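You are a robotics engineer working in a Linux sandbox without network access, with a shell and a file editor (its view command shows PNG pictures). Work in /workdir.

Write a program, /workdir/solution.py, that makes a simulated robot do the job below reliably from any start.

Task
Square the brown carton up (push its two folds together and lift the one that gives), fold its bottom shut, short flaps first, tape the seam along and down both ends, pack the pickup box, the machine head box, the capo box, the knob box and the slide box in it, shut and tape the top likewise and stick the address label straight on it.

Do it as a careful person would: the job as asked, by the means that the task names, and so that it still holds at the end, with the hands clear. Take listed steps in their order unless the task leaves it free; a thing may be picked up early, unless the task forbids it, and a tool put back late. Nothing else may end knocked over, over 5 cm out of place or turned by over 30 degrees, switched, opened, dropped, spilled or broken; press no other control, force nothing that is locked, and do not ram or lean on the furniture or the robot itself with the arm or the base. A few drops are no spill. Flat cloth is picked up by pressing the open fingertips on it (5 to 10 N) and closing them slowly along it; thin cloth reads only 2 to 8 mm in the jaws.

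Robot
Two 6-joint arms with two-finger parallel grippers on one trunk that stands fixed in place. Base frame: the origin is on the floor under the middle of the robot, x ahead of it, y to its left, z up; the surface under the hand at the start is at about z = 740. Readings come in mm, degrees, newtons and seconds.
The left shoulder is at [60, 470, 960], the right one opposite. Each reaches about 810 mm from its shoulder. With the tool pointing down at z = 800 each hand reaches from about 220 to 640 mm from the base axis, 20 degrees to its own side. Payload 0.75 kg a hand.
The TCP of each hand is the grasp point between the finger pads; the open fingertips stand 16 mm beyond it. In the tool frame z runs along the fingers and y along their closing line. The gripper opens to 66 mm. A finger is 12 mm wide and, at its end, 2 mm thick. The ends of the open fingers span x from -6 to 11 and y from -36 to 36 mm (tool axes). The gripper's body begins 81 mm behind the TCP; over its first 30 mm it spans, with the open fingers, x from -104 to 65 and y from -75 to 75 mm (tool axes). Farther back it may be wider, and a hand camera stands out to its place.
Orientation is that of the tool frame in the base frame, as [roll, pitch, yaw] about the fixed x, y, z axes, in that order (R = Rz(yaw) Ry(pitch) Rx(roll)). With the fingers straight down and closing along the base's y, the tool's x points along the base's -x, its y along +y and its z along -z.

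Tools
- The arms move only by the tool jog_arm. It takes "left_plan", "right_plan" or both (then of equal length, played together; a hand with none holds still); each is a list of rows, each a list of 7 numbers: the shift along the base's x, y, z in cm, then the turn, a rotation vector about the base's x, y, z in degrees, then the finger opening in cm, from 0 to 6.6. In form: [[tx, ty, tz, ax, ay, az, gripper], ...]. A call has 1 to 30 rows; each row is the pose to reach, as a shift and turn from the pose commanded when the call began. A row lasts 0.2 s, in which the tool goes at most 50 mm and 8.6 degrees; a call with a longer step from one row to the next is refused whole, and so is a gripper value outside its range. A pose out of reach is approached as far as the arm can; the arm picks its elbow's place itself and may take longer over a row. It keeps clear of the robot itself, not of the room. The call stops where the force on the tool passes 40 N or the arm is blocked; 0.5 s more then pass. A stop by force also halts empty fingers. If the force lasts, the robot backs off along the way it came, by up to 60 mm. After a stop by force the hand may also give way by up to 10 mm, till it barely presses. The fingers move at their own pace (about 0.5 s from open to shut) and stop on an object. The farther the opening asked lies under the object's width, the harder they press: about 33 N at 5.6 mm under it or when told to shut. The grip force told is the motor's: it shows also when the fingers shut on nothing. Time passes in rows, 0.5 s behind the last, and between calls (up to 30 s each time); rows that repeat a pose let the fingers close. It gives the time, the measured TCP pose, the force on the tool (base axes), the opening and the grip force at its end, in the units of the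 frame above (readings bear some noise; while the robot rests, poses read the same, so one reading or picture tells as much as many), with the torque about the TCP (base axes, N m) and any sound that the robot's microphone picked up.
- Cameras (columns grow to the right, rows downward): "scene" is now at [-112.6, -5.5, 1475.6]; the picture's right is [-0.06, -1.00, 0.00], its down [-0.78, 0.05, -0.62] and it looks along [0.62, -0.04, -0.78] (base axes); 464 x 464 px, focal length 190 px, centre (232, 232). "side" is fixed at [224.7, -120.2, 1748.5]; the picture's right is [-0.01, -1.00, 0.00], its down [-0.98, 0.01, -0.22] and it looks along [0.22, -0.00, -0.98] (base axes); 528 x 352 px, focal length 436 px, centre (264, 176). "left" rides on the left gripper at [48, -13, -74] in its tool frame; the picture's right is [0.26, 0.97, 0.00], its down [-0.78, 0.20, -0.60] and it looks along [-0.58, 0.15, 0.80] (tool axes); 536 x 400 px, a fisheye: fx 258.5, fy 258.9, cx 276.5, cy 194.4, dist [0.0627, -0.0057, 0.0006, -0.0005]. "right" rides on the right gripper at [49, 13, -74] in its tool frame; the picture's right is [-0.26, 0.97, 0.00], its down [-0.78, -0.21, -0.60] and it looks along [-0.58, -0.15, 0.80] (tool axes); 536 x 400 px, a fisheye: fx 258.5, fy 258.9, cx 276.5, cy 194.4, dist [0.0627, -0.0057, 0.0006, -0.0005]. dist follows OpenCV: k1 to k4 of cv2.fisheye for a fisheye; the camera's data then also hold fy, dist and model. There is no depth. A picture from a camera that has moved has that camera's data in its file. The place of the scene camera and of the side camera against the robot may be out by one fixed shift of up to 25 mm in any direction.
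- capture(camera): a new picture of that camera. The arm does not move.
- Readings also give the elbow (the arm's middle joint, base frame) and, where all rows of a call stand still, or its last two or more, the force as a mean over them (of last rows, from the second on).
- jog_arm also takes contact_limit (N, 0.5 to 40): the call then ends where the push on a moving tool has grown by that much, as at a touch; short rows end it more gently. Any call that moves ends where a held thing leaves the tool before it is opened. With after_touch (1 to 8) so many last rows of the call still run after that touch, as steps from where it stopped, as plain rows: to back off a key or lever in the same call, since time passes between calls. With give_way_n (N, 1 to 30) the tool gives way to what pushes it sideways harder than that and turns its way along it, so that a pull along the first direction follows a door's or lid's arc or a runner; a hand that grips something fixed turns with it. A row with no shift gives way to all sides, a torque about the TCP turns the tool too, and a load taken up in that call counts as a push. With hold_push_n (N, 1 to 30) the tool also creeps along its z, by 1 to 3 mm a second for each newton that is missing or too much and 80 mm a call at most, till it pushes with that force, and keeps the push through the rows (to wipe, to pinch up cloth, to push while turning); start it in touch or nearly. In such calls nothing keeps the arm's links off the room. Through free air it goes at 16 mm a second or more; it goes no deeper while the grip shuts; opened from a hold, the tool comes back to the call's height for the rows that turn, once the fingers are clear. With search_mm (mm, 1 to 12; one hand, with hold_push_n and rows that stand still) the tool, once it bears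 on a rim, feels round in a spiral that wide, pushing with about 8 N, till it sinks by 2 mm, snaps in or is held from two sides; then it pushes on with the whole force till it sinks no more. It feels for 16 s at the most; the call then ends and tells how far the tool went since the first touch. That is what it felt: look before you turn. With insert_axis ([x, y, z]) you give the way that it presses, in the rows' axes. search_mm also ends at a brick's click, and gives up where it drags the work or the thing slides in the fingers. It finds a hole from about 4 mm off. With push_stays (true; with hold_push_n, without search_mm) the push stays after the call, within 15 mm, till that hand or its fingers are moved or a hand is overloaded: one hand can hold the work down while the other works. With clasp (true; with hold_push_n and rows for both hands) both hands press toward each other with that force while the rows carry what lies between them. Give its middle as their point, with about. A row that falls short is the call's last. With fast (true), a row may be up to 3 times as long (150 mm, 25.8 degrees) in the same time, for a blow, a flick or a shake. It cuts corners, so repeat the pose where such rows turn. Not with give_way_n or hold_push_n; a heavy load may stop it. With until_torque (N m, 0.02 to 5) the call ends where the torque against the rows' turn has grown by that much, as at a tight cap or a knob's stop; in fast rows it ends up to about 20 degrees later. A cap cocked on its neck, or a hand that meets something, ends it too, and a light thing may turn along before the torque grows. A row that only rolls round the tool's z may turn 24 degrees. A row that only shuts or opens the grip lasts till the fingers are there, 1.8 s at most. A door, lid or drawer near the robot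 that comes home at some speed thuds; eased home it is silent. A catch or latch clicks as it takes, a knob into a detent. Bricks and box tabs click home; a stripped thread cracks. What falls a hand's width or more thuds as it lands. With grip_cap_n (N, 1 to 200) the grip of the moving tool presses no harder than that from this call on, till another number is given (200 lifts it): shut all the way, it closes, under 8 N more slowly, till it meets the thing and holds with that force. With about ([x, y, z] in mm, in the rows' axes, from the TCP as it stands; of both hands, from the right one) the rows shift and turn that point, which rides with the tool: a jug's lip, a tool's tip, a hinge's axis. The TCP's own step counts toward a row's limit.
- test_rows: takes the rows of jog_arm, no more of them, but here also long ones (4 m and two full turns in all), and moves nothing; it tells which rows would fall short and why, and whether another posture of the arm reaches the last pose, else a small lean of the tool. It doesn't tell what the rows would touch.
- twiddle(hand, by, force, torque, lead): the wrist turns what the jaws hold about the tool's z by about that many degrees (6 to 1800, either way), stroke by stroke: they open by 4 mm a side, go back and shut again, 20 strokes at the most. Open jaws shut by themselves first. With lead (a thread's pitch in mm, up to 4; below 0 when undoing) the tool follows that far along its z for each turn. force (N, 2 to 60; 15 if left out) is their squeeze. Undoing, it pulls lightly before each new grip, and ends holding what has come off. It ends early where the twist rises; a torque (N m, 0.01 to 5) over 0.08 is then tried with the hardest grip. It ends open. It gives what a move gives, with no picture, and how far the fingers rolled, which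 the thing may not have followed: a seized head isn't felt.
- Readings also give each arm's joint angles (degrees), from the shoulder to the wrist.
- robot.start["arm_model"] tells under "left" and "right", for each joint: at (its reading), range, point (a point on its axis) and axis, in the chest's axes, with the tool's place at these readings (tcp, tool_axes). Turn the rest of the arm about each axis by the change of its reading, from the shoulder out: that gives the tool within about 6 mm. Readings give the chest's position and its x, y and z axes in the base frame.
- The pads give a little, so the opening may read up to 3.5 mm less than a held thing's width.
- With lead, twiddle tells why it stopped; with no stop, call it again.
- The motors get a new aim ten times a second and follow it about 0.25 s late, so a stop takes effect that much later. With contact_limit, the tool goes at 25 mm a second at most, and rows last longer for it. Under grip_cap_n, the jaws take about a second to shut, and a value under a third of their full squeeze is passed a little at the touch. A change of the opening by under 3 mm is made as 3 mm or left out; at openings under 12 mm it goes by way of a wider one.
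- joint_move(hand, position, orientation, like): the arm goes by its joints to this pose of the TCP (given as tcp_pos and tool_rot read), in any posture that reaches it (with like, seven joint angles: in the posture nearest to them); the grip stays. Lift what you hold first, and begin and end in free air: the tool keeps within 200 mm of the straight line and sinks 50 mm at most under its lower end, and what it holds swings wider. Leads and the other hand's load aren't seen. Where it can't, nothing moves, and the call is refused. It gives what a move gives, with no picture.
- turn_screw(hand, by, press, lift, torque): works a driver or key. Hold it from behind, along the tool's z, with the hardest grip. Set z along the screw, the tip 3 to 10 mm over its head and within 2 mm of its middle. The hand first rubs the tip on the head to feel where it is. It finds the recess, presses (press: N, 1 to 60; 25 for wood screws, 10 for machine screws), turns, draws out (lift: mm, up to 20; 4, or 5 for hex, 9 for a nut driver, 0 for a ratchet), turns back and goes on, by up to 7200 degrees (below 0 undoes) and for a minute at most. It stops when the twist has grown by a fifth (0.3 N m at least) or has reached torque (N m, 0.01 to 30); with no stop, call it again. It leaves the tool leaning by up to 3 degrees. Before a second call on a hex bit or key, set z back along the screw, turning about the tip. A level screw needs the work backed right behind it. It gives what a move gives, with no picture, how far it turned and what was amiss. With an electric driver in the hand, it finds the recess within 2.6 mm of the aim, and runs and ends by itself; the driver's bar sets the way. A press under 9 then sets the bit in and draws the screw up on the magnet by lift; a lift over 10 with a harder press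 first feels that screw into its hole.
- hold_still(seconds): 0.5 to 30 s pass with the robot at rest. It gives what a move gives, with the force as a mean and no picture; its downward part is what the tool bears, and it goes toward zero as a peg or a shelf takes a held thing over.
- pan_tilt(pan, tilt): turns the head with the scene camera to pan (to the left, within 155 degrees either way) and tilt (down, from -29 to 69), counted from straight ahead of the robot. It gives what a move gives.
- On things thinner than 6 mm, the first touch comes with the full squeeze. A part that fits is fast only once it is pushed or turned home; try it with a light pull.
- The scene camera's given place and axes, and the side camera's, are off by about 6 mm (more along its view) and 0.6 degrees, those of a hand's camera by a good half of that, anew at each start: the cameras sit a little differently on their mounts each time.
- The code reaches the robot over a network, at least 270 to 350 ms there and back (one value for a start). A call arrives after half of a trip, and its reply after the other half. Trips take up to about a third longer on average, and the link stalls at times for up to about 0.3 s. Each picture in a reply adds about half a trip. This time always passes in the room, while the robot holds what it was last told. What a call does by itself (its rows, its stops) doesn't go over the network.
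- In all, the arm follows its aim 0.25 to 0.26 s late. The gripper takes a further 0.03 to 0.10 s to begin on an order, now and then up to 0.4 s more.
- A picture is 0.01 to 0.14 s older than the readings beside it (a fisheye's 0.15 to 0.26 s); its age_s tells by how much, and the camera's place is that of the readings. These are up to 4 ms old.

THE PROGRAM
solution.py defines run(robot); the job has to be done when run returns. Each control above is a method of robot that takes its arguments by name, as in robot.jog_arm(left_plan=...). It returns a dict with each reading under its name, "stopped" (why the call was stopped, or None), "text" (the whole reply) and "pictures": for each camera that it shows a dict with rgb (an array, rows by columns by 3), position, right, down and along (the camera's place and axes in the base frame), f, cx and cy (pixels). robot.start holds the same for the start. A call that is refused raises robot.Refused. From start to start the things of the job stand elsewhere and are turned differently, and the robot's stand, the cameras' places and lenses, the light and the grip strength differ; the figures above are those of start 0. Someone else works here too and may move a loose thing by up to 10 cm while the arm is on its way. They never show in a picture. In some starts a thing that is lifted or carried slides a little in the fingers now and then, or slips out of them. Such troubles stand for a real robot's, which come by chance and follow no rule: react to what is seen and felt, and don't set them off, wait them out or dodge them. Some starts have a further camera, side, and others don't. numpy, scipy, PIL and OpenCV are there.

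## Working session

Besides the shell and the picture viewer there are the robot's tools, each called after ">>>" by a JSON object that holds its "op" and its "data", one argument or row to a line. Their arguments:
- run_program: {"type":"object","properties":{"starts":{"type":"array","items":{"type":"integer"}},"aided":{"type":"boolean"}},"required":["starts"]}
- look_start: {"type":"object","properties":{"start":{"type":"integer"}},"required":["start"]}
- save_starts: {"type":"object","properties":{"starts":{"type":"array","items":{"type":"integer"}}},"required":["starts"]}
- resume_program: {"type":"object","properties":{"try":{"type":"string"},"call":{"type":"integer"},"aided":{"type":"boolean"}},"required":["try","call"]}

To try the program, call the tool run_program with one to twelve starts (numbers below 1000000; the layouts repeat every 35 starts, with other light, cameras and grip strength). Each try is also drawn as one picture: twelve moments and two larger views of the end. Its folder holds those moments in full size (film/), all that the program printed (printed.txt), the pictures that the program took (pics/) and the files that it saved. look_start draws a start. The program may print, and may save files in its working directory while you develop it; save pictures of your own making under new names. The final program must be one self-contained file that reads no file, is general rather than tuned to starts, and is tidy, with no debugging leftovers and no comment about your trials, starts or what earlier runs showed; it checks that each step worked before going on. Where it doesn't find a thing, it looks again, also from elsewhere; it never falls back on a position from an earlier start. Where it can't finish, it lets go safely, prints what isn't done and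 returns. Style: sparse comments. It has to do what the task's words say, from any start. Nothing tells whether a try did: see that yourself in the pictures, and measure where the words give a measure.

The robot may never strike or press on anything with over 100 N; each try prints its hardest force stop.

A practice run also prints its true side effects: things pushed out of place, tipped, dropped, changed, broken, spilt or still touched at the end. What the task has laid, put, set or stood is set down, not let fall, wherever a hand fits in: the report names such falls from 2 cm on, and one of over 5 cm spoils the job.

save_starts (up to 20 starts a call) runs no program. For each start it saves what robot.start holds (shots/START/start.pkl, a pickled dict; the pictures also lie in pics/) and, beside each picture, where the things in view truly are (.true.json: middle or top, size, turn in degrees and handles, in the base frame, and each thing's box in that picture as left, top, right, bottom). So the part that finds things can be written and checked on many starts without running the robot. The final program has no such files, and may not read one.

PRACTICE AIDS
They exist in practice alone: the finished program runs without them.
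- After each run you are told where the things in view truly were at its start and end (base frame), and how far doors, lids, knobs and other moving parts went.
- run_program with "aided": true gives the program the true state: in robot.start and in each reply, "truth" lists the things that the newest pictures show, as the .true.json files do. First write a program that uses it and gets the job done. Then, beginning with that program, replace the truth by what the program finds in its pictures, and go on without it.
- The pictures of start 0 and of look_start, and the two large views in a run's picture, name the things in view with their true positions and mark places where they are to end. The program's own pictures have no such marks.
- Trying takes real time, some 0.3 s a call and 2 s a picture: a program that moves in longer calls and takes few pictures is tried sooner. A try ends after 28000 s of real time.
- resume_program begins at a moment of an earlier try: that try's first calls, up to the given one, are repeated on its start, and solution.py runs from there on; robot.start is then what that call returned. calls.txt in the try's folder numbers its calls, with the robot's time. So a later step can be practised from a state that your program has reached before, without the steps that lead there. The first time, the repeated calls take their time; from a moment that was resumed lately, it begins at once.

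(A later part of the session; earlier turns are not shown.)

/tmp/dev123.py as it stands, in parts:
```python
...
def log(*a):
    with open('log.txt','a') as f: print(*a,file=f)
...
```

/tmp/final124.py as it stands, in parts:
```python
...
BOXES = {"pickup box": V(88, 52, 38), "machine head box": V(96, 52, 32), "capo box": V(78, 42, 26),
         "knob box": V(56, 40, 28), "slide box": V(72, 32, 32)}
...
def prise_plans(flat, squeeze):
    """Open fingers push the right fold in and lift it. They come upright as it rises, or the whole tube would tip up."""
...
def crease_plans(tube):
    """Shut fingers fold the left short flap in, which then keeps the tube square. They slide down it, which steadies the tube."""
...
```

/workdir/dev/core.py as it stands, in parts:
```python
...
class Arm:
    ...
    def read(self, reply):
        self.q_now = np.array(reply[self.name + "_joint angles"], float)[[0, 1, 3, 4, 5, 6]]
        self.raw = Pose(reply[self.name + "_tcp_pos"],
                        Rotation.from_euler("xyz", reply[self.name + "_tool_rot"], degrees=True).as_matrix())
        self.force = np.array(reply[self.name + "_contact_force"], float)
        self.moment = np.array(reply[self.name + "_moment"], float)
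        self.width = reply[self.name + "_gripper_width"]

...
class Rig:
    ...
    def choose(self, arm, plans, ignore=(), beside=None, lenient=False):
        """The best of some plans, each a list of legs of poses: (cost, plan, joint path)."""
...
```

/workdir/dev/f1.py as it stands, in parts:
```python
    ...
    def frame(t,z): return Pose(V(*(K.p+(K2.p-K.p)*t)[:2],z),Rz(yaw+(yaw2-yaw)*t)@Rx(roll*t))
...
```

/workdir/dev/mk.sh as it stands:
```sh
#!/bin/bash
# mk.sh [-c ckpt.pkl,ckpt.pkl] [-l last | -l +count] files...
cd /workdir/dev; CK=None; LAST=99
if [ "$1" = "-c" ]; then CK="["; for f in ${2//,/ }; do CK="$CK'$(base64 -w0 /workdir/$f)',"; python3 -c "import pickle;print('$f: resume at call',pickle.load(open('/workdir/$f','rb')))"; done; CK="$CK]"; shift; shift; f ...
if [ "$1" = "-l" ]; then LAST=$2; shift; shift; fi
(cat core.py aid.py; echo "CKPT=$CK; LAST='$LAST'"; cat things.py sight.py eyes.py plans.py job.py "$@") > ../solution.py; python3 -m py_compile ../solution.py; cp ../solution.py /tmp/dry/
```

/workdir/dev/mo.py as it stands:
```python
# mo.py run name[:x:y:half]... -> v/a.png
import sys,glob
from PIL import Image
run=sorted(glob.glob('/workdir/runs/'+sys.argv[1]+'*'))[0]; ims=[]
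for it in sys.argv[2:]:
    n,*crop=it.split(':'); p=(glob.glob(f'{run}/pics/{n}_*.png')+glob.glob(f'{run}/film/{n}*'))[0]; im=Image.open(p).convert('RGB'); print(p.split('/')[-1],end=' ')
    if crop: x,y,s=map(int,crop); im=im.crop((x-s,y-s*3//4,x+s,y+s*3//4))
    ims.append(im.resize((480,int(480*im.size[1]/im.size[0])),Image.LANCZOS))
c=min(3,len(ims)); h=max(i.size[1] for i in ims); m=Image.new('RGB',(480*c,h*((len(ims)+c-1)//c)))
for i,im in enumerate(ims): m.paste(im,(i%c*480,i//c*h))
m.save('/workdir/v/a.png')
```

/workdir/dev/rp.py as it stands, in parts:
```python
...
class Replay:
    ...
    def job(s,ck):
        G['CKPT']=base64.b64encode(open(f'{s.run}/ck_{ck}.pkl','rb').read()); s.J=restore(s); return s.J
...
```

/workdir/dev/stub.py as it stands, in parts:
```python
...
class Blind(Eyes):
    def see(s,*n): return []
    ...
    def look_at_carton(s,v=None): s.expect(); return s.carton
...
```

View /workdir/v/a.png

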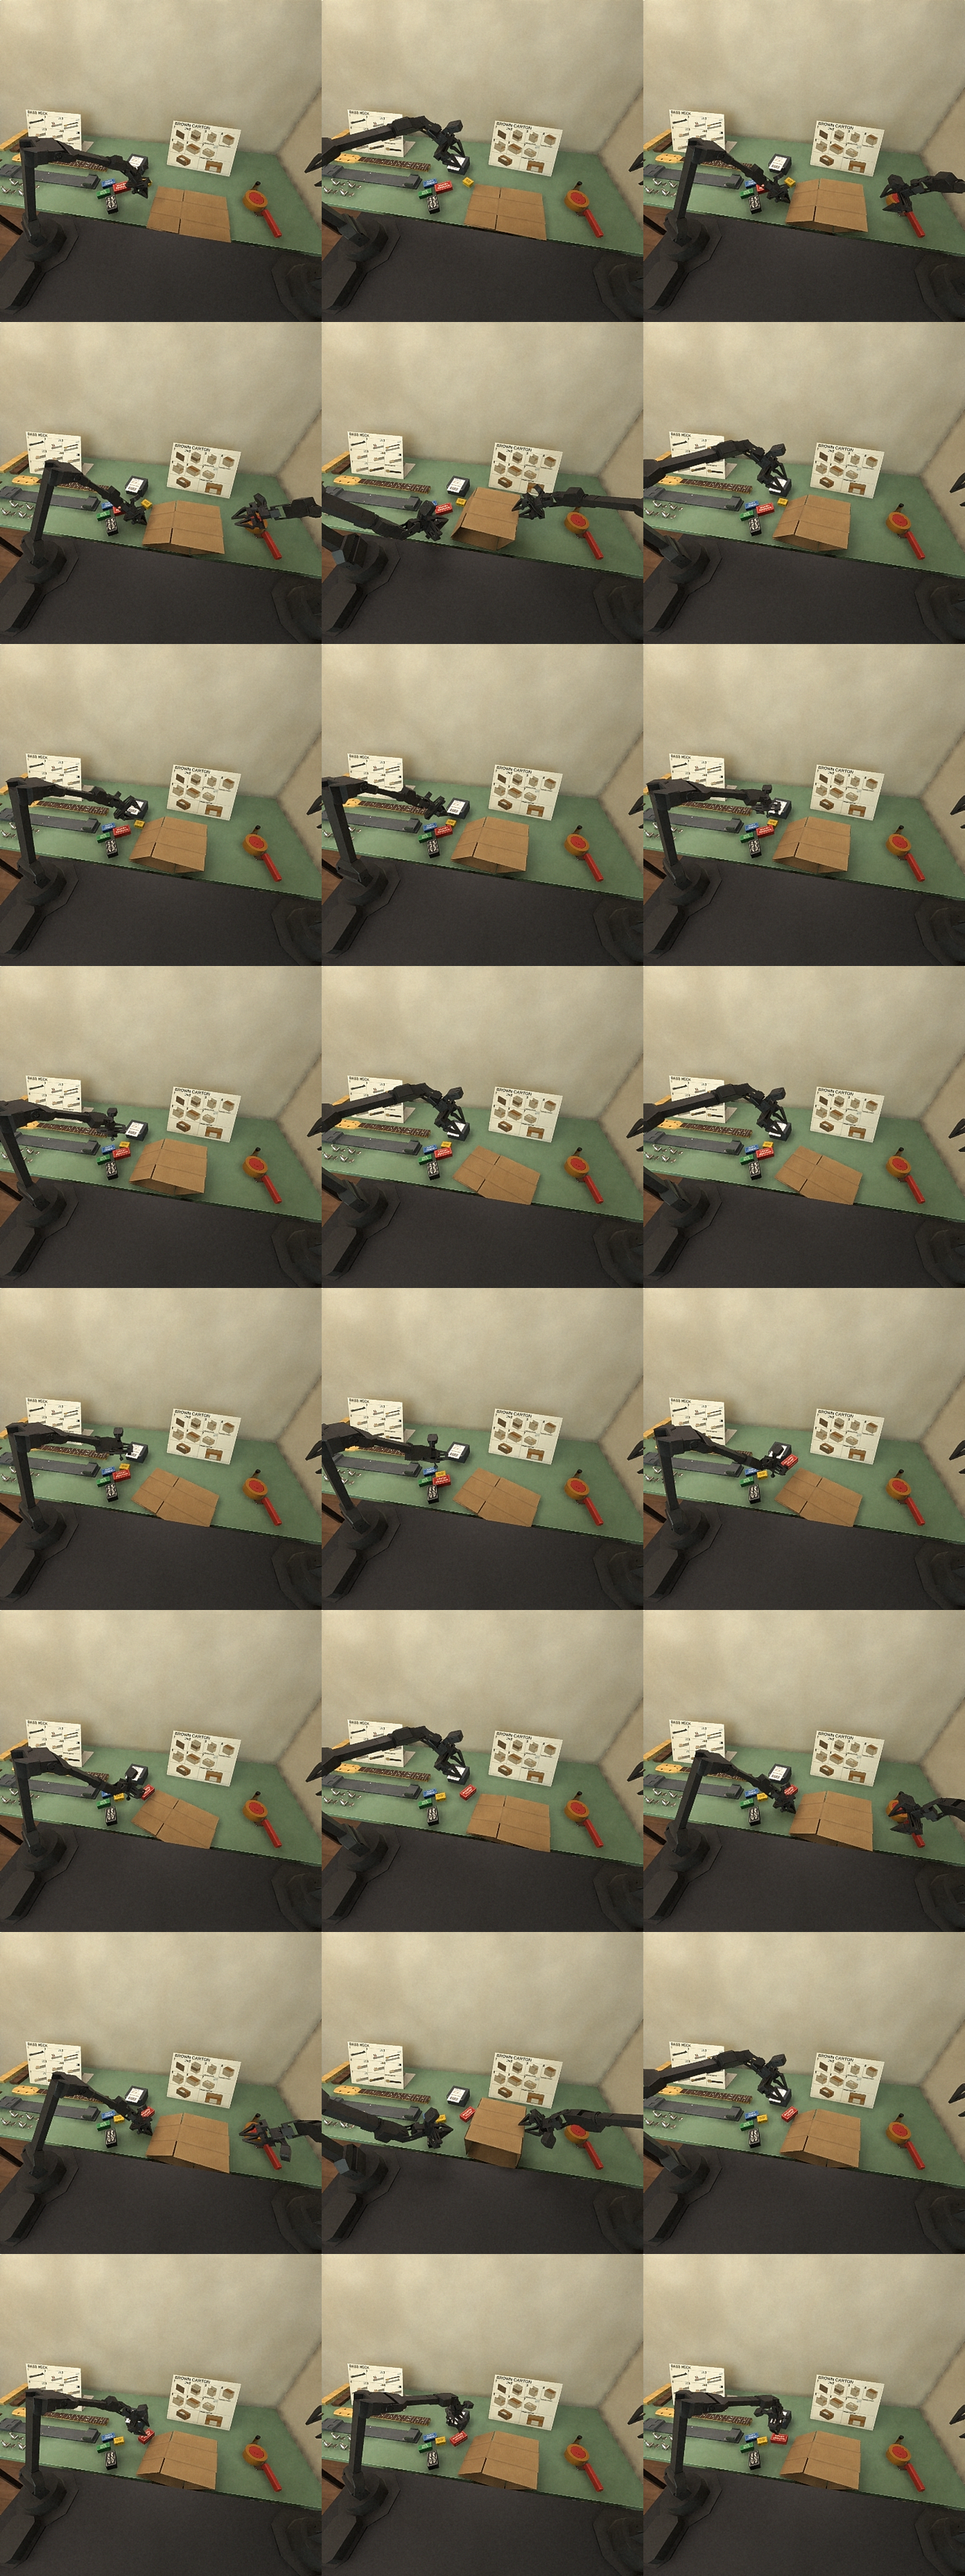

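```bash
cd /workdir; cat dev/rp.py; sed -n '/def look_at_carton/,/^    def [a-z_]*(self.*$/p' dev/eyes.py | head -50; sed -n '/    def begin/,/    def settle/p' dev/core.py | head -60; sed -n '/    def rate/,/    def route/p' dev/core.py
```

```text
# offline replay helpers
import sys,glob,pickle,json,runpy,base64,os,numpy as np,cv2
from PIL import Image
os.chdir('/tmp/dry')
G=runpy.run_path('/tmp/dry/solution.py')['run'].__globals__; globals().update(G)
class Replay:
    Refused=Exception
    def __init__(s,name):
        s.run=sorted(glob.glob('/workdir/runs/'+name+'*'))[0]; f=open(s.run+'/looks.pkl','rb'); L=[]
        while True:
            try: L.append(pickle.load(f))
            except EOFError: break
        P=sorted(glob.glob(s.run+'/pics/*.png'),key=lambda p:(int(p.split('/')[-1].split('_')[0]),p)); P=[p for p in P if '/000_' not in p]
        s.L={l[0]:(*l[1:],p) for l,p in zip(L[::-1],P[::-1])}; s.start={}
    def job(s,ck):
        G['CKPT']=base64.b64encode(open(f'{s.run}/ck_{ck}.pkl','rb').read()); s.J=restore(s); return s.J
    def capture(s,camera):
        c,R,T,p=s.L[s.at]; d=json.load(open(p[:-3]+'json')); d['rgb']=np.array(Image.open(p).convert('RGB'))
        return {'pictures':{c:d}}
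    def views(s,*ns):
        out=[]; s.T={}
        for n in ns:
            s.at=n; c,R,T,p=s.L[n]
            if R:
                for a in s.J.rig.arms: a.read(R); a.q=a.q_now
            s.T.update({t['name']:t for t in T or []}); out+=s.J.eyes.see(c)
        return out
    def batch(s,n):
        ns=[n]
        while ns[0]-1 in s.L and s.L[ns[0]-1][0] not in [s.L[k][0] for k in ns]: ns.insert(0,ns[0]-1)
        return s.views(*ns)
PAL=np.array([(60,110,70),(150,110,60),(255,140,0),(220,0,0),(255,255,0),(0,80,255),(0,255,0),(235,235,235),(20,20,20),(120,0,140)],np.uint8)
def draw(views,shapes=(),at=None,half=110,kinds=True,size=400,both=False):
    rows=[]
    for mode in ((0,1) if both else (int(kinds),)):
      ims=[]
      for v in views:
        im=PAL[v.kind] if mode else np.clip(v.colour*np.array([90,110,85]),0,255).astype(np.uint8)
        c=v.project(at) if at is not None else np.array(im.shape[1::-1])/2; h=half*(v.zoom(at) if at is not None else 1); k=size/2/h
        M=np.array([[k,0,size/2-k*c[0]],[0,k,size/2-k*c[1]]]); im=cv2.warpAffine(im,M,(size,size),flags=cv2.INTER_NEAREST if mode else cv2.INTER_CUBIC)
        for faces,col in zip(shapes,[(0,255,255),(255,0,255),(255,255,255)]):
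            p,al=edge_points(faces); px=(v.project(p-al/2)-c)*k+size/2; m=np.zeros((size,size),np.uint8)
            for poly in px.reshape(len(faces),-1,2): cv2.fillPoly(m,[np.round(poly).astype(np.int32)],1)
            cv2.drawContours(im,cv2.findContours(m,cv2.RETR_LIST,cv2.CHAIN_APPROX_NONE)[0],-1,col,1)
        ims.append(im)
      rows.append(np.hstack(ims))
    Image.fromarray(np.vstack(rows)).save('/workdir/v/a.png')
    def look_at_carton(self, views=None):
        views = views or self.see()
        match = match_carton(self.carton, views)
        for k, guess in enumerate((self.carton, self.last_seen, *self.ways.values())):
            if match.share < (0.9 if k < 2 else 0.78):
                other = match_carton(grope_for_carton(guess if k < 2 else self.search_carton(guess, views), views), views)
                gain = brown_covered(other.thing, views) - brown_covered(match.thing, views)
                log('    alt', k, round(gain, 3), round(other.share, 2), round(match.share, 2))
                match = other if gain > 0.015 and other.share > match.share - 0.03 else match
        check('carton', match, views)
        if match.share < 0.6:
            raise self.lost("carton")
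        self.carton = self.last_seen = match.thing
        self.expect()
        return self.carton

    def seam_taped(self):
    def begin(self, arm, plans, grip=None, ignore=(), beside=None, **options):
        """Go to the start of the best of some plans, and give that plan."""
        other = self.other(arm)
        beside = other.balls(other.q) if beside is None else beside
        _, plan, path = self.choose(arm, plans, ignore, beside, lenient=True)
        log('begin', __import__('sys')._getframe(1).f_code.co_name, arm.name, round(_, 1), plan and [i for i, p in enumerate(plans) if p is plan], len(plans), path and path[0])
        if plan is None:
            log('WHY', explain(self, arm, plans, ignore, beside))
            raise Awkward(f"the {arm.name} arm can't work at {np.round(plans[0][-1][-1].p)}")
        self.travel(arm, path[0], grip, **options)
        return plan

    def settle(self, *arms, within=1.5, tries=3):
    def rate(self, arm, poses, ignore=(), beside=None, lenient=False):
        """The best way for an arm along poses: (cost, joint path). The cost is infinite where there is none."""
        poses, gap, best = dense(poses), self.room.gauge(ignore), (np.inf, None)
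        for first in arm.postures(poses[0]):
            path = arm.follow(poses, first)
            if path is None:
                continue
            Q = np.array(path)
            shapes = [arm.balls(q) for q in path[::2] + path[-1:]]
            balls = np.vstack(shapes)
            free = min(gap(balls).min(), np.inf if beside is None else clearance(balls, beside) + 10,
                       *map(arm.elbow_room, shapes))
            slack = min((Q - Q_LOW).min(), (Q_HIGH - Q).min())
            jerk = np.abs(np.diff(Q, axis=0)).max(initial=0)
            if free > (-12 if lenient else -4) and slack > (1.5 if lenient else 4) and jerk < (32 if lenient else 25):
                cost = (max(0, 20 - free, 26 - 3 * free) + max(0, 15 - slack, 51 - 10 * slack) + max(0, jerk - 10)
                        + max(0, 20 - np.abs(Q[:, 4]).min()) / 2 + np.abs(first - arm.q).max() / 60)
                best = min(best, (cost, path), key=lambda b: b[0])
        return best

    def route(self, arm, goal, ignore=()):
```

```bash
cd /workdir; bash dev/mk.sh stub.py; cat > /tmp/r247.py <<'E'
exec(open('/workdir/dev/rp.py').read())
R=Replay('120_start212'); J=R.job(2)
P=sorted(glob.glob('/workdir/runs/124_start247/pics/*.png')); P={int(p.split('/')[-1].split('_')[0]):p for p in P if '/000_' not in p}
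def views(n):
    out=[]
    for k in range(n,n+4):
        p=P[k]; c=p.split('_')[-1][:-4]
        if c in('scene','side'):
            R.L[-1]=(c,None,None,p); R.at=-1; out+=J.eyes.see(c)
    return out
for n in (382,410,442,447,466,476,519,541,649,690,695,711,725):
    try:
        c=J.eyes.look_at_carton(views(n)); print(n,c.frame.p.round(),round(c.frame.yaw),round(c.skew), [round(J.rig.choose(a,p,('table','carton',*BOXES),lenient=True)[0],0) for a,p in ((J.left,crease_plans(c.frame)),(J.right,prise_plans(c.frame,44)))])
    except Exception as e: print(n,e)
E
timeout 200 python3 /tmp/r247.py 2>&1 | tail -15; grep -h "carton" runs/119_start177/log.txt | sed -n 1,40p | cut -c1-150 | head -30
```

```text
382 [338.  18. 740.] -94 7 [inf, np.float64(37.0)]
410 [354.  46. 740.] -93 8 [inf, np.float64(14.0)]
442 [361.  45. 740.] -92 26 [inf, np.float64(10.0)]
447 [360.  45. 740.] -92 28 [inf, np.float64(10.0)]
466 [374. 112. 740.] -96 62 [inf, np.float64(15.0)]
476 [369. 101. 740.] -97 46 [inf, np.float64(20.0)]
519 [362.  93. 740.] -115 16 [np.float64(2.0), inf]
541 [363.  88. 740.] -114 12 [np.float64(2.0), inf]
649 [349.  24. 740.] -98 19 [np.float64(59.0), np.float64(44.0)]
690 [348.  15. 740.] -98 26 [np.float64(43.0), np.float64(41.0)]
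695 [348.  15. 740.] -98 26 [np.float64(43.0), np.float64(41.0)]
711 the carton isn't to be seen
725 [352.  61. 740.] -99 36 [inf, inf]
  see carton #54 339/1 [416.5 -52.9 740. ] -86 L skew 2(None) flaps [-0.  0. -0.  0.]([None, None, None, None])
  see carton #251 296/0 [369.4 -81.3 740. ] -66 L skew 2(None) flaps [-0.  0. -0.  0.]([None, None, None, None])
  see carton #267 244/1 [361.5 -25.3 740. ] -90 L skew 2(None) flaps [-0.  0. -0.  0.]([None, None, None, None])
  see carton #282 242/1 [353.5 -11.8 740. ] -95 L skew 2(None) flaps [-0.  0. -0.  0.]([None, None, None, None])
===== 2 square the carton up t 505.4 call 282
  see carton #286 242/0 [353.6 -11.7 740. ] -95 L skew 2(None) flaps [-0.  0. -0.  0.]([None, None, None, None])
  see carton #292 242/0 [353.6 -11.8 740. ] -95 L skew 2(None) flaps [-0.  0. -0.  0.]([None, None, None, None])
  see carton #305 190/0 [355.1 -17.7 740. ] -95 L skew 2(None) flaps [-0.  0. -0.  0.]([None, None, None, None])
  see carton #320 243/1 [364.9  -5.7 740. ] -97 L skew 2(None) flaps [-0.  0. -0.  0.]([None, None, None, None])
  see carton #328 241/1 [364.8  -5.7 740. ] -97 L skew 2(None) flaps [-0.  0. -0.  0.]([None, None, None, None])
  see carton #342 192/5 [365.1  -8.3 740. ] -97 L skew 2(None) flaps [-0.  0. -0.  0.]([None, None, None, None])
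  see carton #358 254/1 [374.5  23.  740. ] -102 L skew 2(None) flaps [-0.  0. -0.  0.]([None, None, None, None])
  see carton #363 253/2 [374.3  22.9 740. ] -102 L skew 2(None) flaps [-0.  0. -0.  0.]([None, None, None, None])
  see carton #376 255/3 [375.   14.7 740. ] -103 L skew 2(None) flaps [-0.  0. -0.  0.]([None, None, None, None])
  see carton #392 235/2 [347.8 -10.5 740. ] -95 L skew 2(None) flaps [-0.  0. -0.  0.]([None, None, None, None])
  see carton #397 238/0 [347.9 -10.5 740. ] -95 L skew 2(None) flaps [-0.  0. -0.  0.]([None, None, None, None])
  see carton #411 186/2 [347.8 -15.6 740. ] -95 L skew 2(None) flaps [-0.  0. -0.  0.]([None, None, None, None])
  see carton #429 230/1 [350.   16.4 740. ] -100 L skew 2(None) flaps [-0.  0. -0.  0.]([None, None, None, None])
  see carton #434 233/1 [349.8  16.4 740. ] -100 L skew 2(None) flaps [-0.  0.  0.  0.]([None, None, None, None])
  see carton #449 193/2 [351.9   9.6 740. ] -101 L skew 2(None) flaps [-0.  0.  0.  0.]([None, None, None, None])
  see carton #465 245/0 [363.7  25.9 740. ] -102 L skew 2(None) flaps [-0.  0.  0.  0.]([None, None, None, None])
  see carton #470 244/1 [363.3  25.9 740. ] -101 L skew 2(None) flaps [-0.  0.  0.  0.]([None, None, None, None])
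  see carton #483 246/3 [364.5  19.6 740. ] -102 L skew 3(None) flaps [-0.  0. -0.  0.]([None, None, None, None])
  see carton #499 234/3 [350.3 -12.  740. ] -96 L skew 2(None) flaps [-0.  0.  0.  0.]([None, None, None, None])
  see carton #505 236/1 [350. -12. 740.] -96 L skew 2(None) flaps [-0.  0.  0.  0.]([None, None, None, None])
  see carton #522 184/1 [349.7 -16.  740. ] -96 L skew 2(None) flaps [-0.  0.  0.  0.]([None, None, None, None])
  see carton #541 249/1 [363.1  12.3 740. ] -94 L skew 2(None) flaps [-0.  0.  0.  0.]([None, None, None, None])
  see carton #546 243/1 [363.1  12.2 740. ] -94 L skew 2(None) flaps [-0.  0.  0.  0.]([None, None, None, None])
  see carton #559 201/0 [364.8   6.7 740. ] -95 L skew 2(None) flaps [-0.  0. -0.  0.]([None, None, None, None])
  see carton #575 255/1 [375.   17.9 740. ] -96 L skew 2(None) flaps [-0.  0.  0.  0.]([None, None, None, None])
```

```bash
cd /workdir; grep -n "begin\|see carton\|cradled\|stop \|MISHAP" runs/120_start212/log.txt | sed -n '/===== 2/,$p' | head -0; awk '/===== 2/,/===== 3/' runs/120_start212/log.txt | /tmp/f 150 | head -50; cat > /tmp/drift.py <<'E'
import glob,re,numpy as np
out=[]
for f in sorted(glob.glob('/workdir/runs/1[12]*_start*/log.txt')):
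    t=open(f).read()
    if '===== 3' not in t or '===== 2' not in t: continue
    s=t[t.index('===== 2'):t.index('===== 3')]
    L=re.findall(r'see carton #\d+ \S+ \[\s*(\S+)\s+(\S+)\s+\S+\s*\] (\S+) L skew (\d+)',s)
    L=np.array(L,float); k=np.nonzero(L[:,3]>70)[0]
    if len(k): 
        k=k[0]; j=np.nonzero(L[:k,3]<8)[0][-1]; out.append((L[j,1],L[j,0],*(L[k]-L[j])[:3]))
out=np.array(sorted(out)); print(np.percentile(out[:,2:],[5,50,95,100],axis=0).round()); print(out[-14:].round())
E
python3 /tmp/drift.py
```

```text
===== 2 square the carton up t 515.9 call 281
 see carton #285 325/3 [431.6 9.1] -105 L skew 2(2.0) flaps [-0. 0. 0. -0.]([0.0, None, 0.1, 0.0]) err[ 6.1 -2.5] 0.1
begin approach left 8.5 [24] 30 [ 26.3 29.1 107.6 -115.7 -34.3 -17.8]
 see carton #291 299/4 [431.4 9.4] -105 L skew 2(2.0) flaps [-0. 0. 0. -0.]([0.0, None, 0.1, 0.0]) err[ 5.9 -2.2] 0.2
begin approach left 5.4 [24] 30 [ 26.3 29. 107.8 -115.5 -34.2 -17.9]
felt #296 l e[-1.3 0.8 4.5] F[ -6.1 -13.3 14.4] w0 | C[426, 12, 742] yaw-105 lw=2 
stop #298 l e[0.6 2.3 4.6] F[-4.3 -6.3 9.7] w0 | C[426, 6, 742] yaw-105 lw=2 
begin approach right 60.1 [1] 3 [ 7.6 13.2 141.3 85.9 42. -142.4]
 see carton #303 255/4 [431.9 3.] -105 L skew 2(2.0) flaps [-0. 0. 0. -0.]([0.0, 0.0, 0.1, None]) err[ 7.4 -2.6] -0.2
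begin approach right 66.3 [1] 3 [ 6.4 12.8 142. 85.6 42.3 -142.9]
felt #309 r e[0.2 1.3 5.5] F[ 17.1 -12.2 27.6] w66 | C[425, 6, 742] yaw-105 lw=2 
TEXT 310 stops so far: 1, the hardest at 40 N
TEXT 310 stopped in row 11 (right hand): the force on the tool passed its limit at 40 N (the readings are from after the stop); the commanded pose is 
STOP stopped in row 11 (right hand): the force on the tool passed its limit at 40 N (the readings are from after the stop); the commanded pose is now 
MISHAP stopped in row 11 (right hand): the force on the tool passed its limit at 40 N (the readings are from after the stop); the commanded pose is no
RESYNC left True [1.2 0.6 5.1]
RESYNC right True [-1.2 0.2 5.7]
 see carton #320 315/1 [431.6 2.7] -105 L skew 2(2.0) flaps [-0. 0. 0. -0.]([0.0, None, 0.1, 0.0]) err[ 7.1 -2.9] -0.2
begin approach left 9.7 [24] 30 [ 27. 29.7 106.5 -116.2 -34.3 -16.8]
 see carton #325 299/5 [431.3 3.] -105 L skew 2(2.0) flaps [-0. 0. 0. -0.]([0.0, None, 0.1, 0.0]) err[ 6.8 -2.6] -0.1
begin approach left 6.9 [24] 30 [ 27. 29.6 106.7 -116. -34.2 -16.9]
felt #328 l e[-0.9 0.3 4.5] F[ -4.9 -14.1 14.5] w0 | C[425, 6, 742] yaw-105 lw=2 
stop #330 l e[0.1 1.8 4.5] F[ -8. -13. 15.] w0 | C[423, 2, 742] yaw-104 lw=2 
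begin approach right 67.4 [1] 3 [ 6.4 12.8 142. 85.5 42.4 -142.9]
 see carton #335 242/3 [429. -1.5] -104 L skew 2(2.0) flaps [-0. 0. 0. -0.]([0.0, 0.0, 0.1, None]) err[ 6.3 -2.9] -0.2
begin approach right 74.7 [1] 3 [ 4.8 13.3 141.2 83. 43.4 -142.5]
felt #338 r e[ 0.1 -0.1 5.3] F[ 9.7 -9.2 21.5] w66 | C[423, 1, 742] yaw-104 lw=2 
touch #339 l e[-1.3 5.3 4.5] F[-5.5 -5.3 9.5] w0 r e[ 4.7 0.2 -2.6] F[10.1 -2.6 5.9] w66 | C[425, 3, 742] yaw-104 lw=2
lifted #341 l e[-11.3 12.5 4.6] F[-7.7 -1.8 8. ] w0 r e[ 2.3 2. -0.2] F[ 5.7 -0.3 -2.3] w66 | C[436, 10, 742] yaw-104
swung #342 l e[-9.1 8.6 3.7] F[-3.6 7.3 0.1] w0 r e[-1.9 2.7 12.5] F[ 6.5 -0.6 13.1] w66 | C[434, 10, 743] yaw-103 tilt1 lw=
 see carton #347 209/2 [436.8 3.9] -103 L skew 27(26.7) flaps [-0. 0. 0. -0.]([0.0, 0.0, 0.5, None]) err[ 6.9 -2.2] 0.3
begin approach right 3.4 [2] 6 [ 1.9 10.8 130.9 72.1 60.4 -44. ]
 see carton #352 218/8 [436.6 3.5] -103 L skew 27(26.7) flaps [-0. 0. 0. -0.]([0.0, None, 0.4, None]) err[ 6.7 -2.6] 0.3
begin approach right 2.2 [2] 6 [ 1.8 10.7 130.9 72.1 60.4 -44. ]
arc #356 l e[-7.3 3.9 3.6] F[-6.9 -0. -2.4] w0 r e[0.7 5. 6.7] F[10.6 -4.4 8.9] w46 | C[434, 6, 743] yaw-102 lw=90.2 rbf
cradled #360 l e[-7.2 3.5 3.4] F[-3. 0.3 -1.3] w0 r e[-4.9 5.4 17.5] F[ 2.1 1.1 20. ] w47 | C[434, 6, 742] yaw-102 lw=8
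begin approach left 1.7 [0] 9 [ 30.7 8.2 148.2 -23.6 -43.7 9.1]
 see carton #370 162/10 [440.1 3.5] -102 L skew 89(89.4) flaps [-0. 0. -1. 1.]([0.0, 0.0, 0.4, 0.0]) err[ 7. -2.4] 0.2
begin approach left 0.0 [0] 9 [ 31.6 8.2 148.2 -21.4 -43.5 8.2]
firm #373 r e[-4.3 5.5 17.5] F[ 4.9 -2.9 14.7] w47 | C[434, 6, 742] yaw-102.4 lw=91.4 
creased #375 l e[ 0.8 -3.5 -4.7] F[-3. -6.3 2. ] w0 r e[-4.3 7.3 17.8] F[ 4.3 0.5 13.9] w46 | C[443, 7, 742] yaw-105.4 
TEXT 377 stopped in row 4 (right hand): the held thing left the tool; the commanded pose is now the measured one
STOP stopped in row 4 (right hand): the held thing left the tool; the commanded pose is now the measured one []
RESYNC right True [ 0.9 3.4 -8.1]
 see carton #386 252/19 [446.9 -3.2] -107 L skew 85(83.8) flaps [47. -1. -3. -4.]([45.9, 0.0, -3.2, 0.2])
CHECKPOINT 3 386
===== 3 stand it bottom up t 708.0 call 386
[[ 3.  4. -1.]
 [ 7.  6.  1.]
 [15. 10.  2.]
 [17. 13.  3.]]
[[-81. 416.   4.   6.   1.]
 [-44. 415.   9.   8.   2.]
 [-43. 434.   6.   7.   2.]
 [-40. 436.   4.   6.   0.]
 [-31. 412.   4.   7.   0.]
 [-22. 458.   4.   9.   1.]
 [-21. 437.   6.   7.   2.]
 [-15. 412.   5.   7.   1.]
 [ -2. 429.  11.   5.   2.]
 [  3. 432.  11.  10.   1.]
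 [  4. 432.   7.  10.   1.]
 [  4. 428.  10.   5.   1.]
 [ 10. 377.   5.   6.   2.]
 [ 14. 432.   8.  11.   2.]]
```

```bash
cd /workdir; ls runs/124_start247/pics | sed -n '/^44[0-9]_/p;/^46[5-9]_/p;/^69[0-9]_/p;/^71[0-4]_/p' | tr '\n' ' '; python3 dev/mo.py 124_start247 443:290:200:170 448:290:200:170 467:290:200:170 449 450 468 691:290:200:170 696:290:200:170 712:290:200:170 697 698 713
```

```text
442_scene.json 442_scene.png 443_side.json 443_side.png 444_left.json 444_left.png 445_right.json 445_right.png 447_scene.json 447_scene.png 448_side.json 448_side.png 449_left.json 449_left.png 466_scene.json 466_scene.png 467_side.json 467_side.png 468_left.json 468_left.png 469_right.json 469_right.png 690_scene.json 690_scene.png 691_side.json 691_side.png 692_left.json 692_left.png 693_right.json 693_right.png 695_scene.json 695_scene.png 696_side.json 696_side.png 697_left.json 697_left.png 698_right.json 698_right.png 711_scene.json 711_scene.png 712_side.json 712_side.png 713_left.json 713_left.png 714_right.json 714_right.png 443_side.png 448_side.png 467_side.png 449_left.png 450_right.png 468_left.png 691_side.png 696_side.png 712_side.png 697_left.png 698_right.png 713_left.png 
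```

View /workdir/v/a.png

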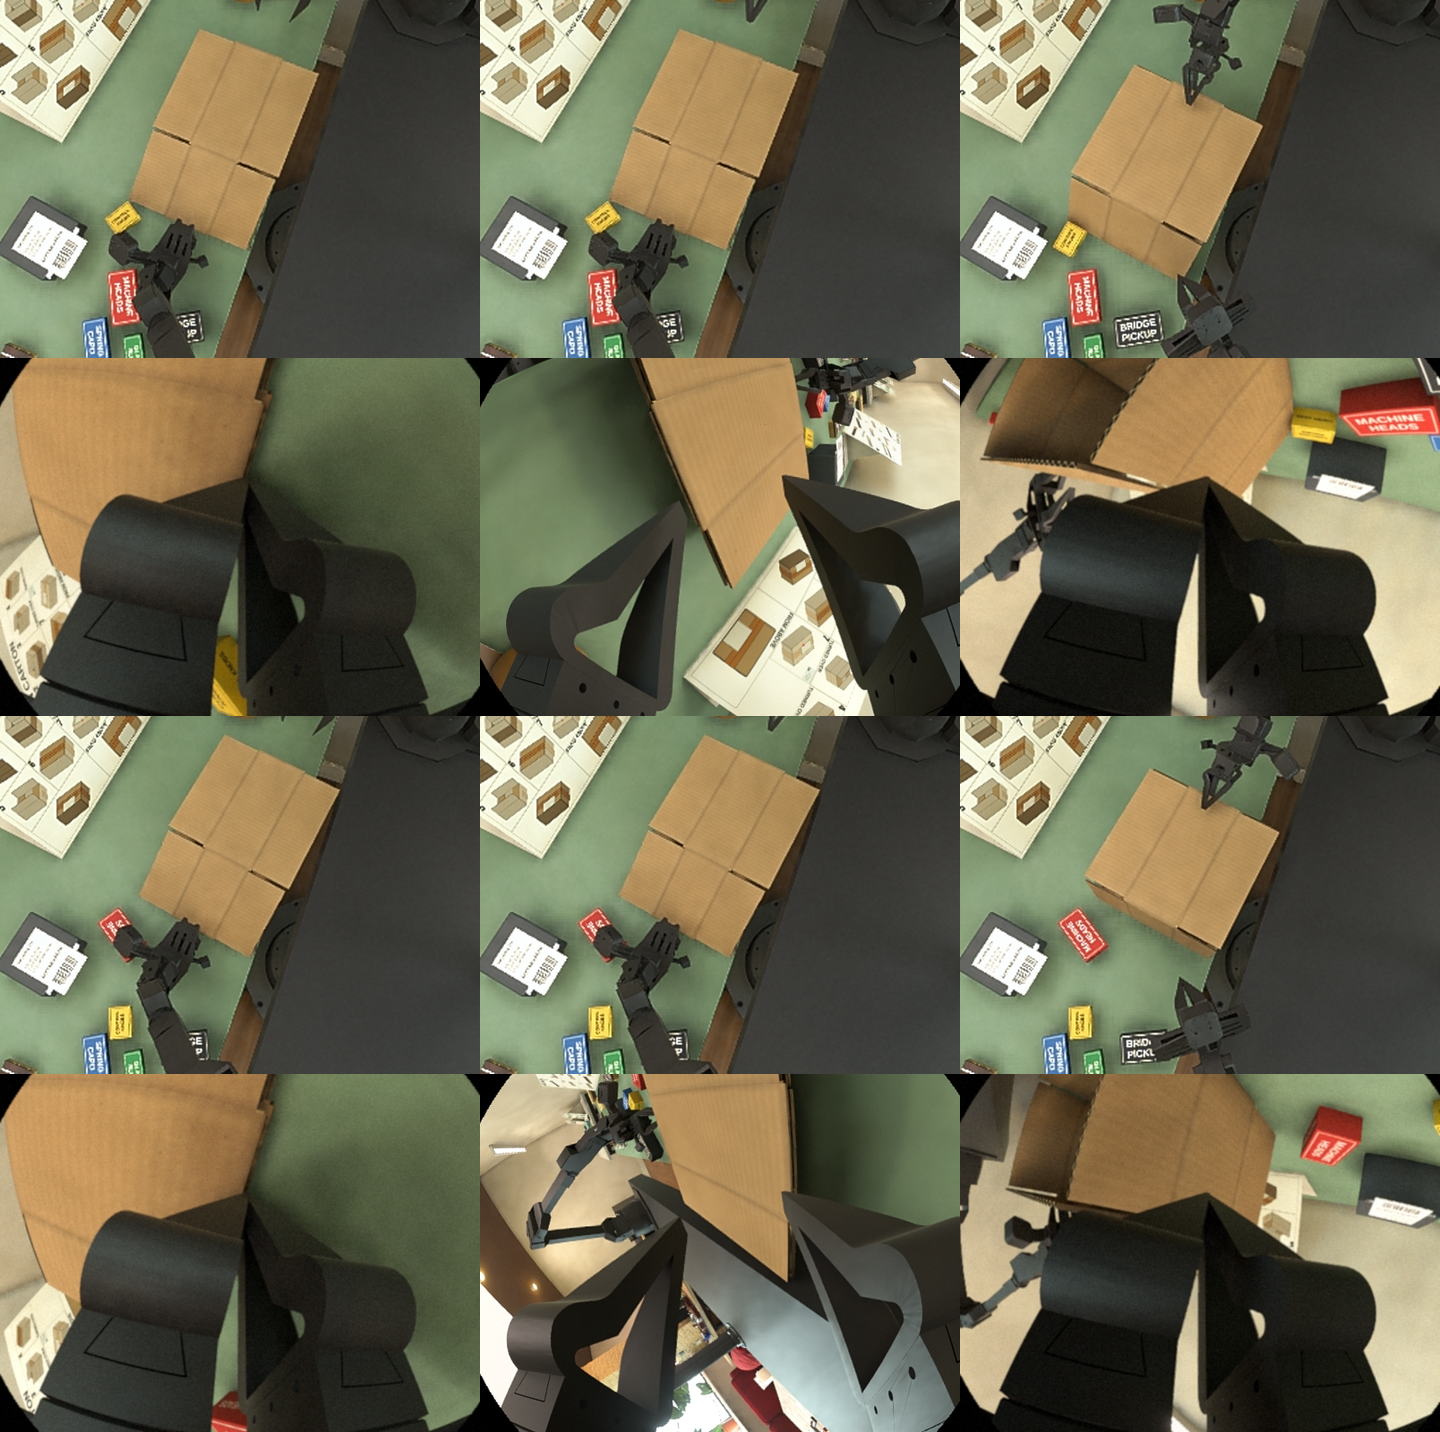

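```bash
cd /workdir; awk '/===== 2/,/===== 3/' runs/119_start177/log.txt | grep "begin approach\|^arc\|^cradled\|^swung\|^lifted\|^touch\|^firm\|^stop " | /tmp/f 170 | sed -n '1,12p;34,60p'; echo; for f in runs/1[12]*_start*/log.txt; do grep -h "^arc " $f | head -1| sed "s/^/$(echo $f | cut -c15-17) /" ; done | /tmp/f 170 | awk '{print}' | sed 's/w[0-9]* //g; s/tilt[0-9]* //' | cut -c1-135 | tail -24
```

```text
begin approach left 3.0 [1] 30 [ 36.5 23.5 113. 48.4 38.3 -7.4]
begin approach left 2.1 [1] 30 [ 36.5 23.5 113. 48.4 38.2 -7.4]
stop #300 l e[2.7 2. 7.6] F[-7.3 -4.7 13.7] w0 | 
begin approach right 56.5 [1] 3 [ -0.6 13.1 141. 71. 49.7 -144.5]
begin approach right 47.5 [1] 3 [ -1.8 12.7 141.9 71. 49.7 -145.1]
touch #309 l e[2.9 5.4 7.3] F[-6.5 -3.3 11.5] w0 r e[7.2 5.6 2.3] F[16.2 -1.9 10.3] w66 | 
begin approach left 1.6 [1] 30 [ 34. 25.4 109.3 46.2 41.9 -9. ]
begin approach left 0.6 [1] 30 [ 34.1 25.4 109.4 46.3 41.8 -9. ]
stop #336 l e[-0.7 1.4 5.2] F[-12.5 -11.5 20.4] w0 | 
begin approach right 51.2 [1] 3 [ 1.3 12.3 142.5 74.9 47.8 -144.7]
begin approach right 48.0 [1] 3 [ 0.7 12.2 142.8 74.7 47.9 -144.9]
touch #347 l e[-1.4 4. 5.2] F[-11. -5.9 17.1] w0 r e[6.4 2.8 2.1] F[17.6 -2.6 16.2] w66 | 
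begin approach left 1.7 [1] 30 [ 36.4 23.7 112.6 48.1 39.1 -8.2]
stop #511 l e[0.4 3.9 5.2] F[-12.2 -7.7 15.9] w0 | 
begin approach right 36.5 [1] 3 [ -0.4 11.7 143.8 -106.8 -46.8 34. ]
begin approach right 33.6 [1] 3 [ -1.4 11.8 143.6 -107.7 -47.2 33.9]
touch #529 l e[0.4 5.5 5.2] F[-12.5 -4.8 18.5] w0 r e[7. 7.3 3.5] F[19.4 -2.9 14.5] w66 | 
begin approach left 2.2 [1] 30 [ 32.8 22.5 114.7 48.7 39.5 -10.9]
begin approach left 1.3 [1] 30 [ 32.9 22.5 114.8 48.8 39.4 -10.8]
stop #554 l e[2.1 1.9 7.6] F[-6.8 -6.7 14.8] w0 | 
begin approach right 58.4 [1] 3 [ 4.5 14.6 138.2 73.4 48.1 -141.8]
begin approach right 64.1 [1] 3 [ 3.5 14.1 139.1 73.5 48.2 -142.5]
touch #564 l e[2. 5.8 7.4] F[-10.2 -4.7 15. ] w0 r e[6.7 3.9 1.1] F[17.5 -2.9 13.9] w66 | 
begin approach left 5.0 [13] 30 [ 29. 22.7 120.2 72.4 36.2 -27.9]
begin approach left 3.9 [13] 30 [ 29.1 22.7 120.3 72.5 36.1 -28. ]
stop #586 l e[2.4 3.3 7.3] F[-5.9 -7.3 15.9] w0 | 
begin approach right 50.1 [1] 3 [ 6.1 14.3 138.8 76.4 46.5 -141.6]
begin approach right 61.1 [1] 3 [ 4.6 13.7 139.9 76.3 46.7 -142.4]
touch #596 l e[1.3 7.8 6.7] F[-9.4 -3.5 13.1] w0 r e[6.3 5. 1. ] F[15.7 -2.2 14.9] w66 | 
lifted #598 l e[-7.1 14.4 5.4] F[-11.6 -0. 9.2] w0 r e[3.7 1.3 0.3] F[ 8.6 -0.3 -0.3] w66 | 
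swung #599 l e[-6.1 8.6 4.2] F[-3.3 5.6 -0.4] w0 r e[-2. 2.9 11.4] F[ 5.2 -2.2 12.6] w66 | 
begin approach right 2.5 [0] 6 [ 3.5 7.6 135.3 74.3 58.8 -45. ]
begin approach right 1.4 [0] 6 [ 3.4 7.6 135.2 74.3 58.8 -45. ]
arc #613 l e[-2. 1.4 5.5] F[-3.5 -0.6 -2.6] w0 r e[0.5 3.1 6.1] F[ 7. -3.7 7.1] w45 | 
cradled #617 l e[-2.7 1.9 5.4] F[-1.9 0.8 -2.4] w0 r e[-4.7 5. 16.7] F[ 1.4 0.1 16.3] w46 | 
begin approach left 9.7 [6] 9 [ 53.4 -5.8 158. 20. -31.3 -11.3]
begin approach left 7.1 [6] 9 [ 53.1 -5.5 157.7 19.6 -31.2 -11.1]
firm #626 r e[-4.1 4.6 16.8] F[ 4.1 -1.8 14. ] w46 | 
begin approach left 34.6 [7] 30 [ 22.9 36.8 87.8 35.2 65.1 -22.9]

143 arc #319 l e[-2.2 4.5 8. ] F[-3.4 0.3 -3.3] r e[3.8 1.8 7.7] F[ 7.8 -3. 8.4] | C[396, -216, 745] yaw-90 lw=91.4 
145 arc #304 l e[-2.3 5.1 7.5] F[-3.2 0.8 -3.4] r e[3.3 2.9 7.5] F[ 5.7 -3.2 4.7] | 
151 arc #290 l e[-1.5 5.6 7.4] F[-1.2 1.1 -2.7] r e[1.1 2.1 8.3] F[ 3.1 -1.5 -0.1] | 
154 arc #307 l e[-3.3 3. 6.3] F[-5.7 -0.6 -2.8] r e[0.6 3. 8.6] F[ 8.3 -4.6 11.1] | 
164 arc #333 l e[-13.2 7.5 1. ] F[-9. 0.8 5.2] r e[1.3 3.2 5.7] F[14.6 -4.7 11.2] | 
166 arc #355 l e[-3.2 6.7 7.7] F[-6.4 0.7 -3.1] r e[4.6 3.1 7.3] F[ 8.7 0.3 11.6] | 
168 arc #307 l e[-4.4 5.9 7. ] F[-4.9 1.1 -3.8] r e[1. 3.7 7.2] F[ 8.4 -3.4 9.3] | 
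169 arc #289 l e[-2.5 4. 6.4] F[-2.8 0.3 -1.7] r e[1.5 3.4 8.5] F[ 4.2 -1.1 3.3] | 
171 arc #363 l e[-3.7 6.8 9.7] F[-4. 0.4 -3.1] r e[3.2 3.9 7. ] F[ 7.1 -3. 6. ] | 
173 arc #319 l e[-10.2 6.8 2.8] F[-8. 2.3 3.7] r e[1.5 5.1 6.9] F[14. -3.9 9.6] | 
174 arc #275 l e[-8.2 8.9 6.2] F[-8.4 -0.5 -3.8] r e[2.5 4.1 7.3] F[11.5 -2.2 10.4] | 
175 arc #293 l e[-2.8 3.9 7.2] F[-1.6 0.9 -3. ] r e[1.9 2.6 7.8] F[ 5.3 -0.8 5.4] | 
177 arc #613 l e[-2. 1.4 5.5] F[-3.5 -0.6 -2.6] r e[0.5 3.1 6.1] F[ 7. -3.7 7.1] | 
178 arc #333 l e[-4.9 7.1 8.5] F[-6. -0.8 -3.7] r e[1.2 3. 6.3] F[ 6.7 -2.9 23.8] | C[406, -216, 743] yaw-92 lw=91.9 
179 arc #368 l e[ 0.2 4.4 11.1] F[-1.2 -0.7 -0.4] r e[1.4 3.2 8.3] F[2. 1. 1.2] | C[418, -85, 742] yaw-86 lw=91.9 
180 arc #309 l e[-2.5 4.2 8.6] F[-1.1 0.8 -3.7] r e[2.3 2.6 8.9] F[ 2.5 -1.9 0.7] | C[432, -216, 744] yaw-92 lw=90.9 
182 arc #287 l e[-3.2 7.2 8.1] F[-6.3 -0.9 -3.3] r e[5.8 4.7 8.7] F[ 9.1 -3.3 5.9] | C[454, -199, 744] yaw-93 lw=90.5 
183 arc #339 l e[-1.6 0.5 6.7] F[-2.8 0.3 -2.2] r e[1.8 4.4 6.9] F[ 6.5 -5.9 10.1] | C[439, -32, 743] yaw-86 lw=90.6 
184 arc #345 l e[-2.2 5.2 7.4] F[-2.6 0.5 -3.2] r e[1.7 3. 6.2] F[ 5.5 -0.8 3.5] | C[411, -191, 744] yaw-96 lw=91.1 
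185 arc #323 l e[-0.7 4.3 7.2] F[-0.4 -0.1 -2.4] r e[2.5 1.7 9.5] F[ 2.4 1.2 -0.8] | C[460, -192, 743] yaw-84 lw=90.9 
186 arc #272 l e[-2.7 5.3 7.7] F[-0.8 0.9 -2.8] r e[0.5 2.3 8.4] F[ 3.4 -0.8 2.6] | C[422, -131, 744] yaw-92 lw=91.5 
187 arc #281 l e[-0.5 1.5 5.9] F[-1.9 -0.1 -3.5] r e[3.8 3.6 7.1] F[ 2.9 -1.4 -0.3] | C[465, -14, 743] yaw-76.3 lw=90.3 
188 arc #278 l e[-6.6 6.5 6.7] F[-5.1 0.2 -3. ] r e[6.4 5.8 8.1] F[ 6.7 -1.6 3.6] | C[454, -142, 744] yaw-95 lw=90.5 
212 arc #356 l e[-7.3 3.9 3.6] F[-6.9 -0. -2.4] r e[0.7 5. 6.7] F[10.6 -4.4 8.9] | C[434, 6, 743] yaw-102 lw=90.2 
```

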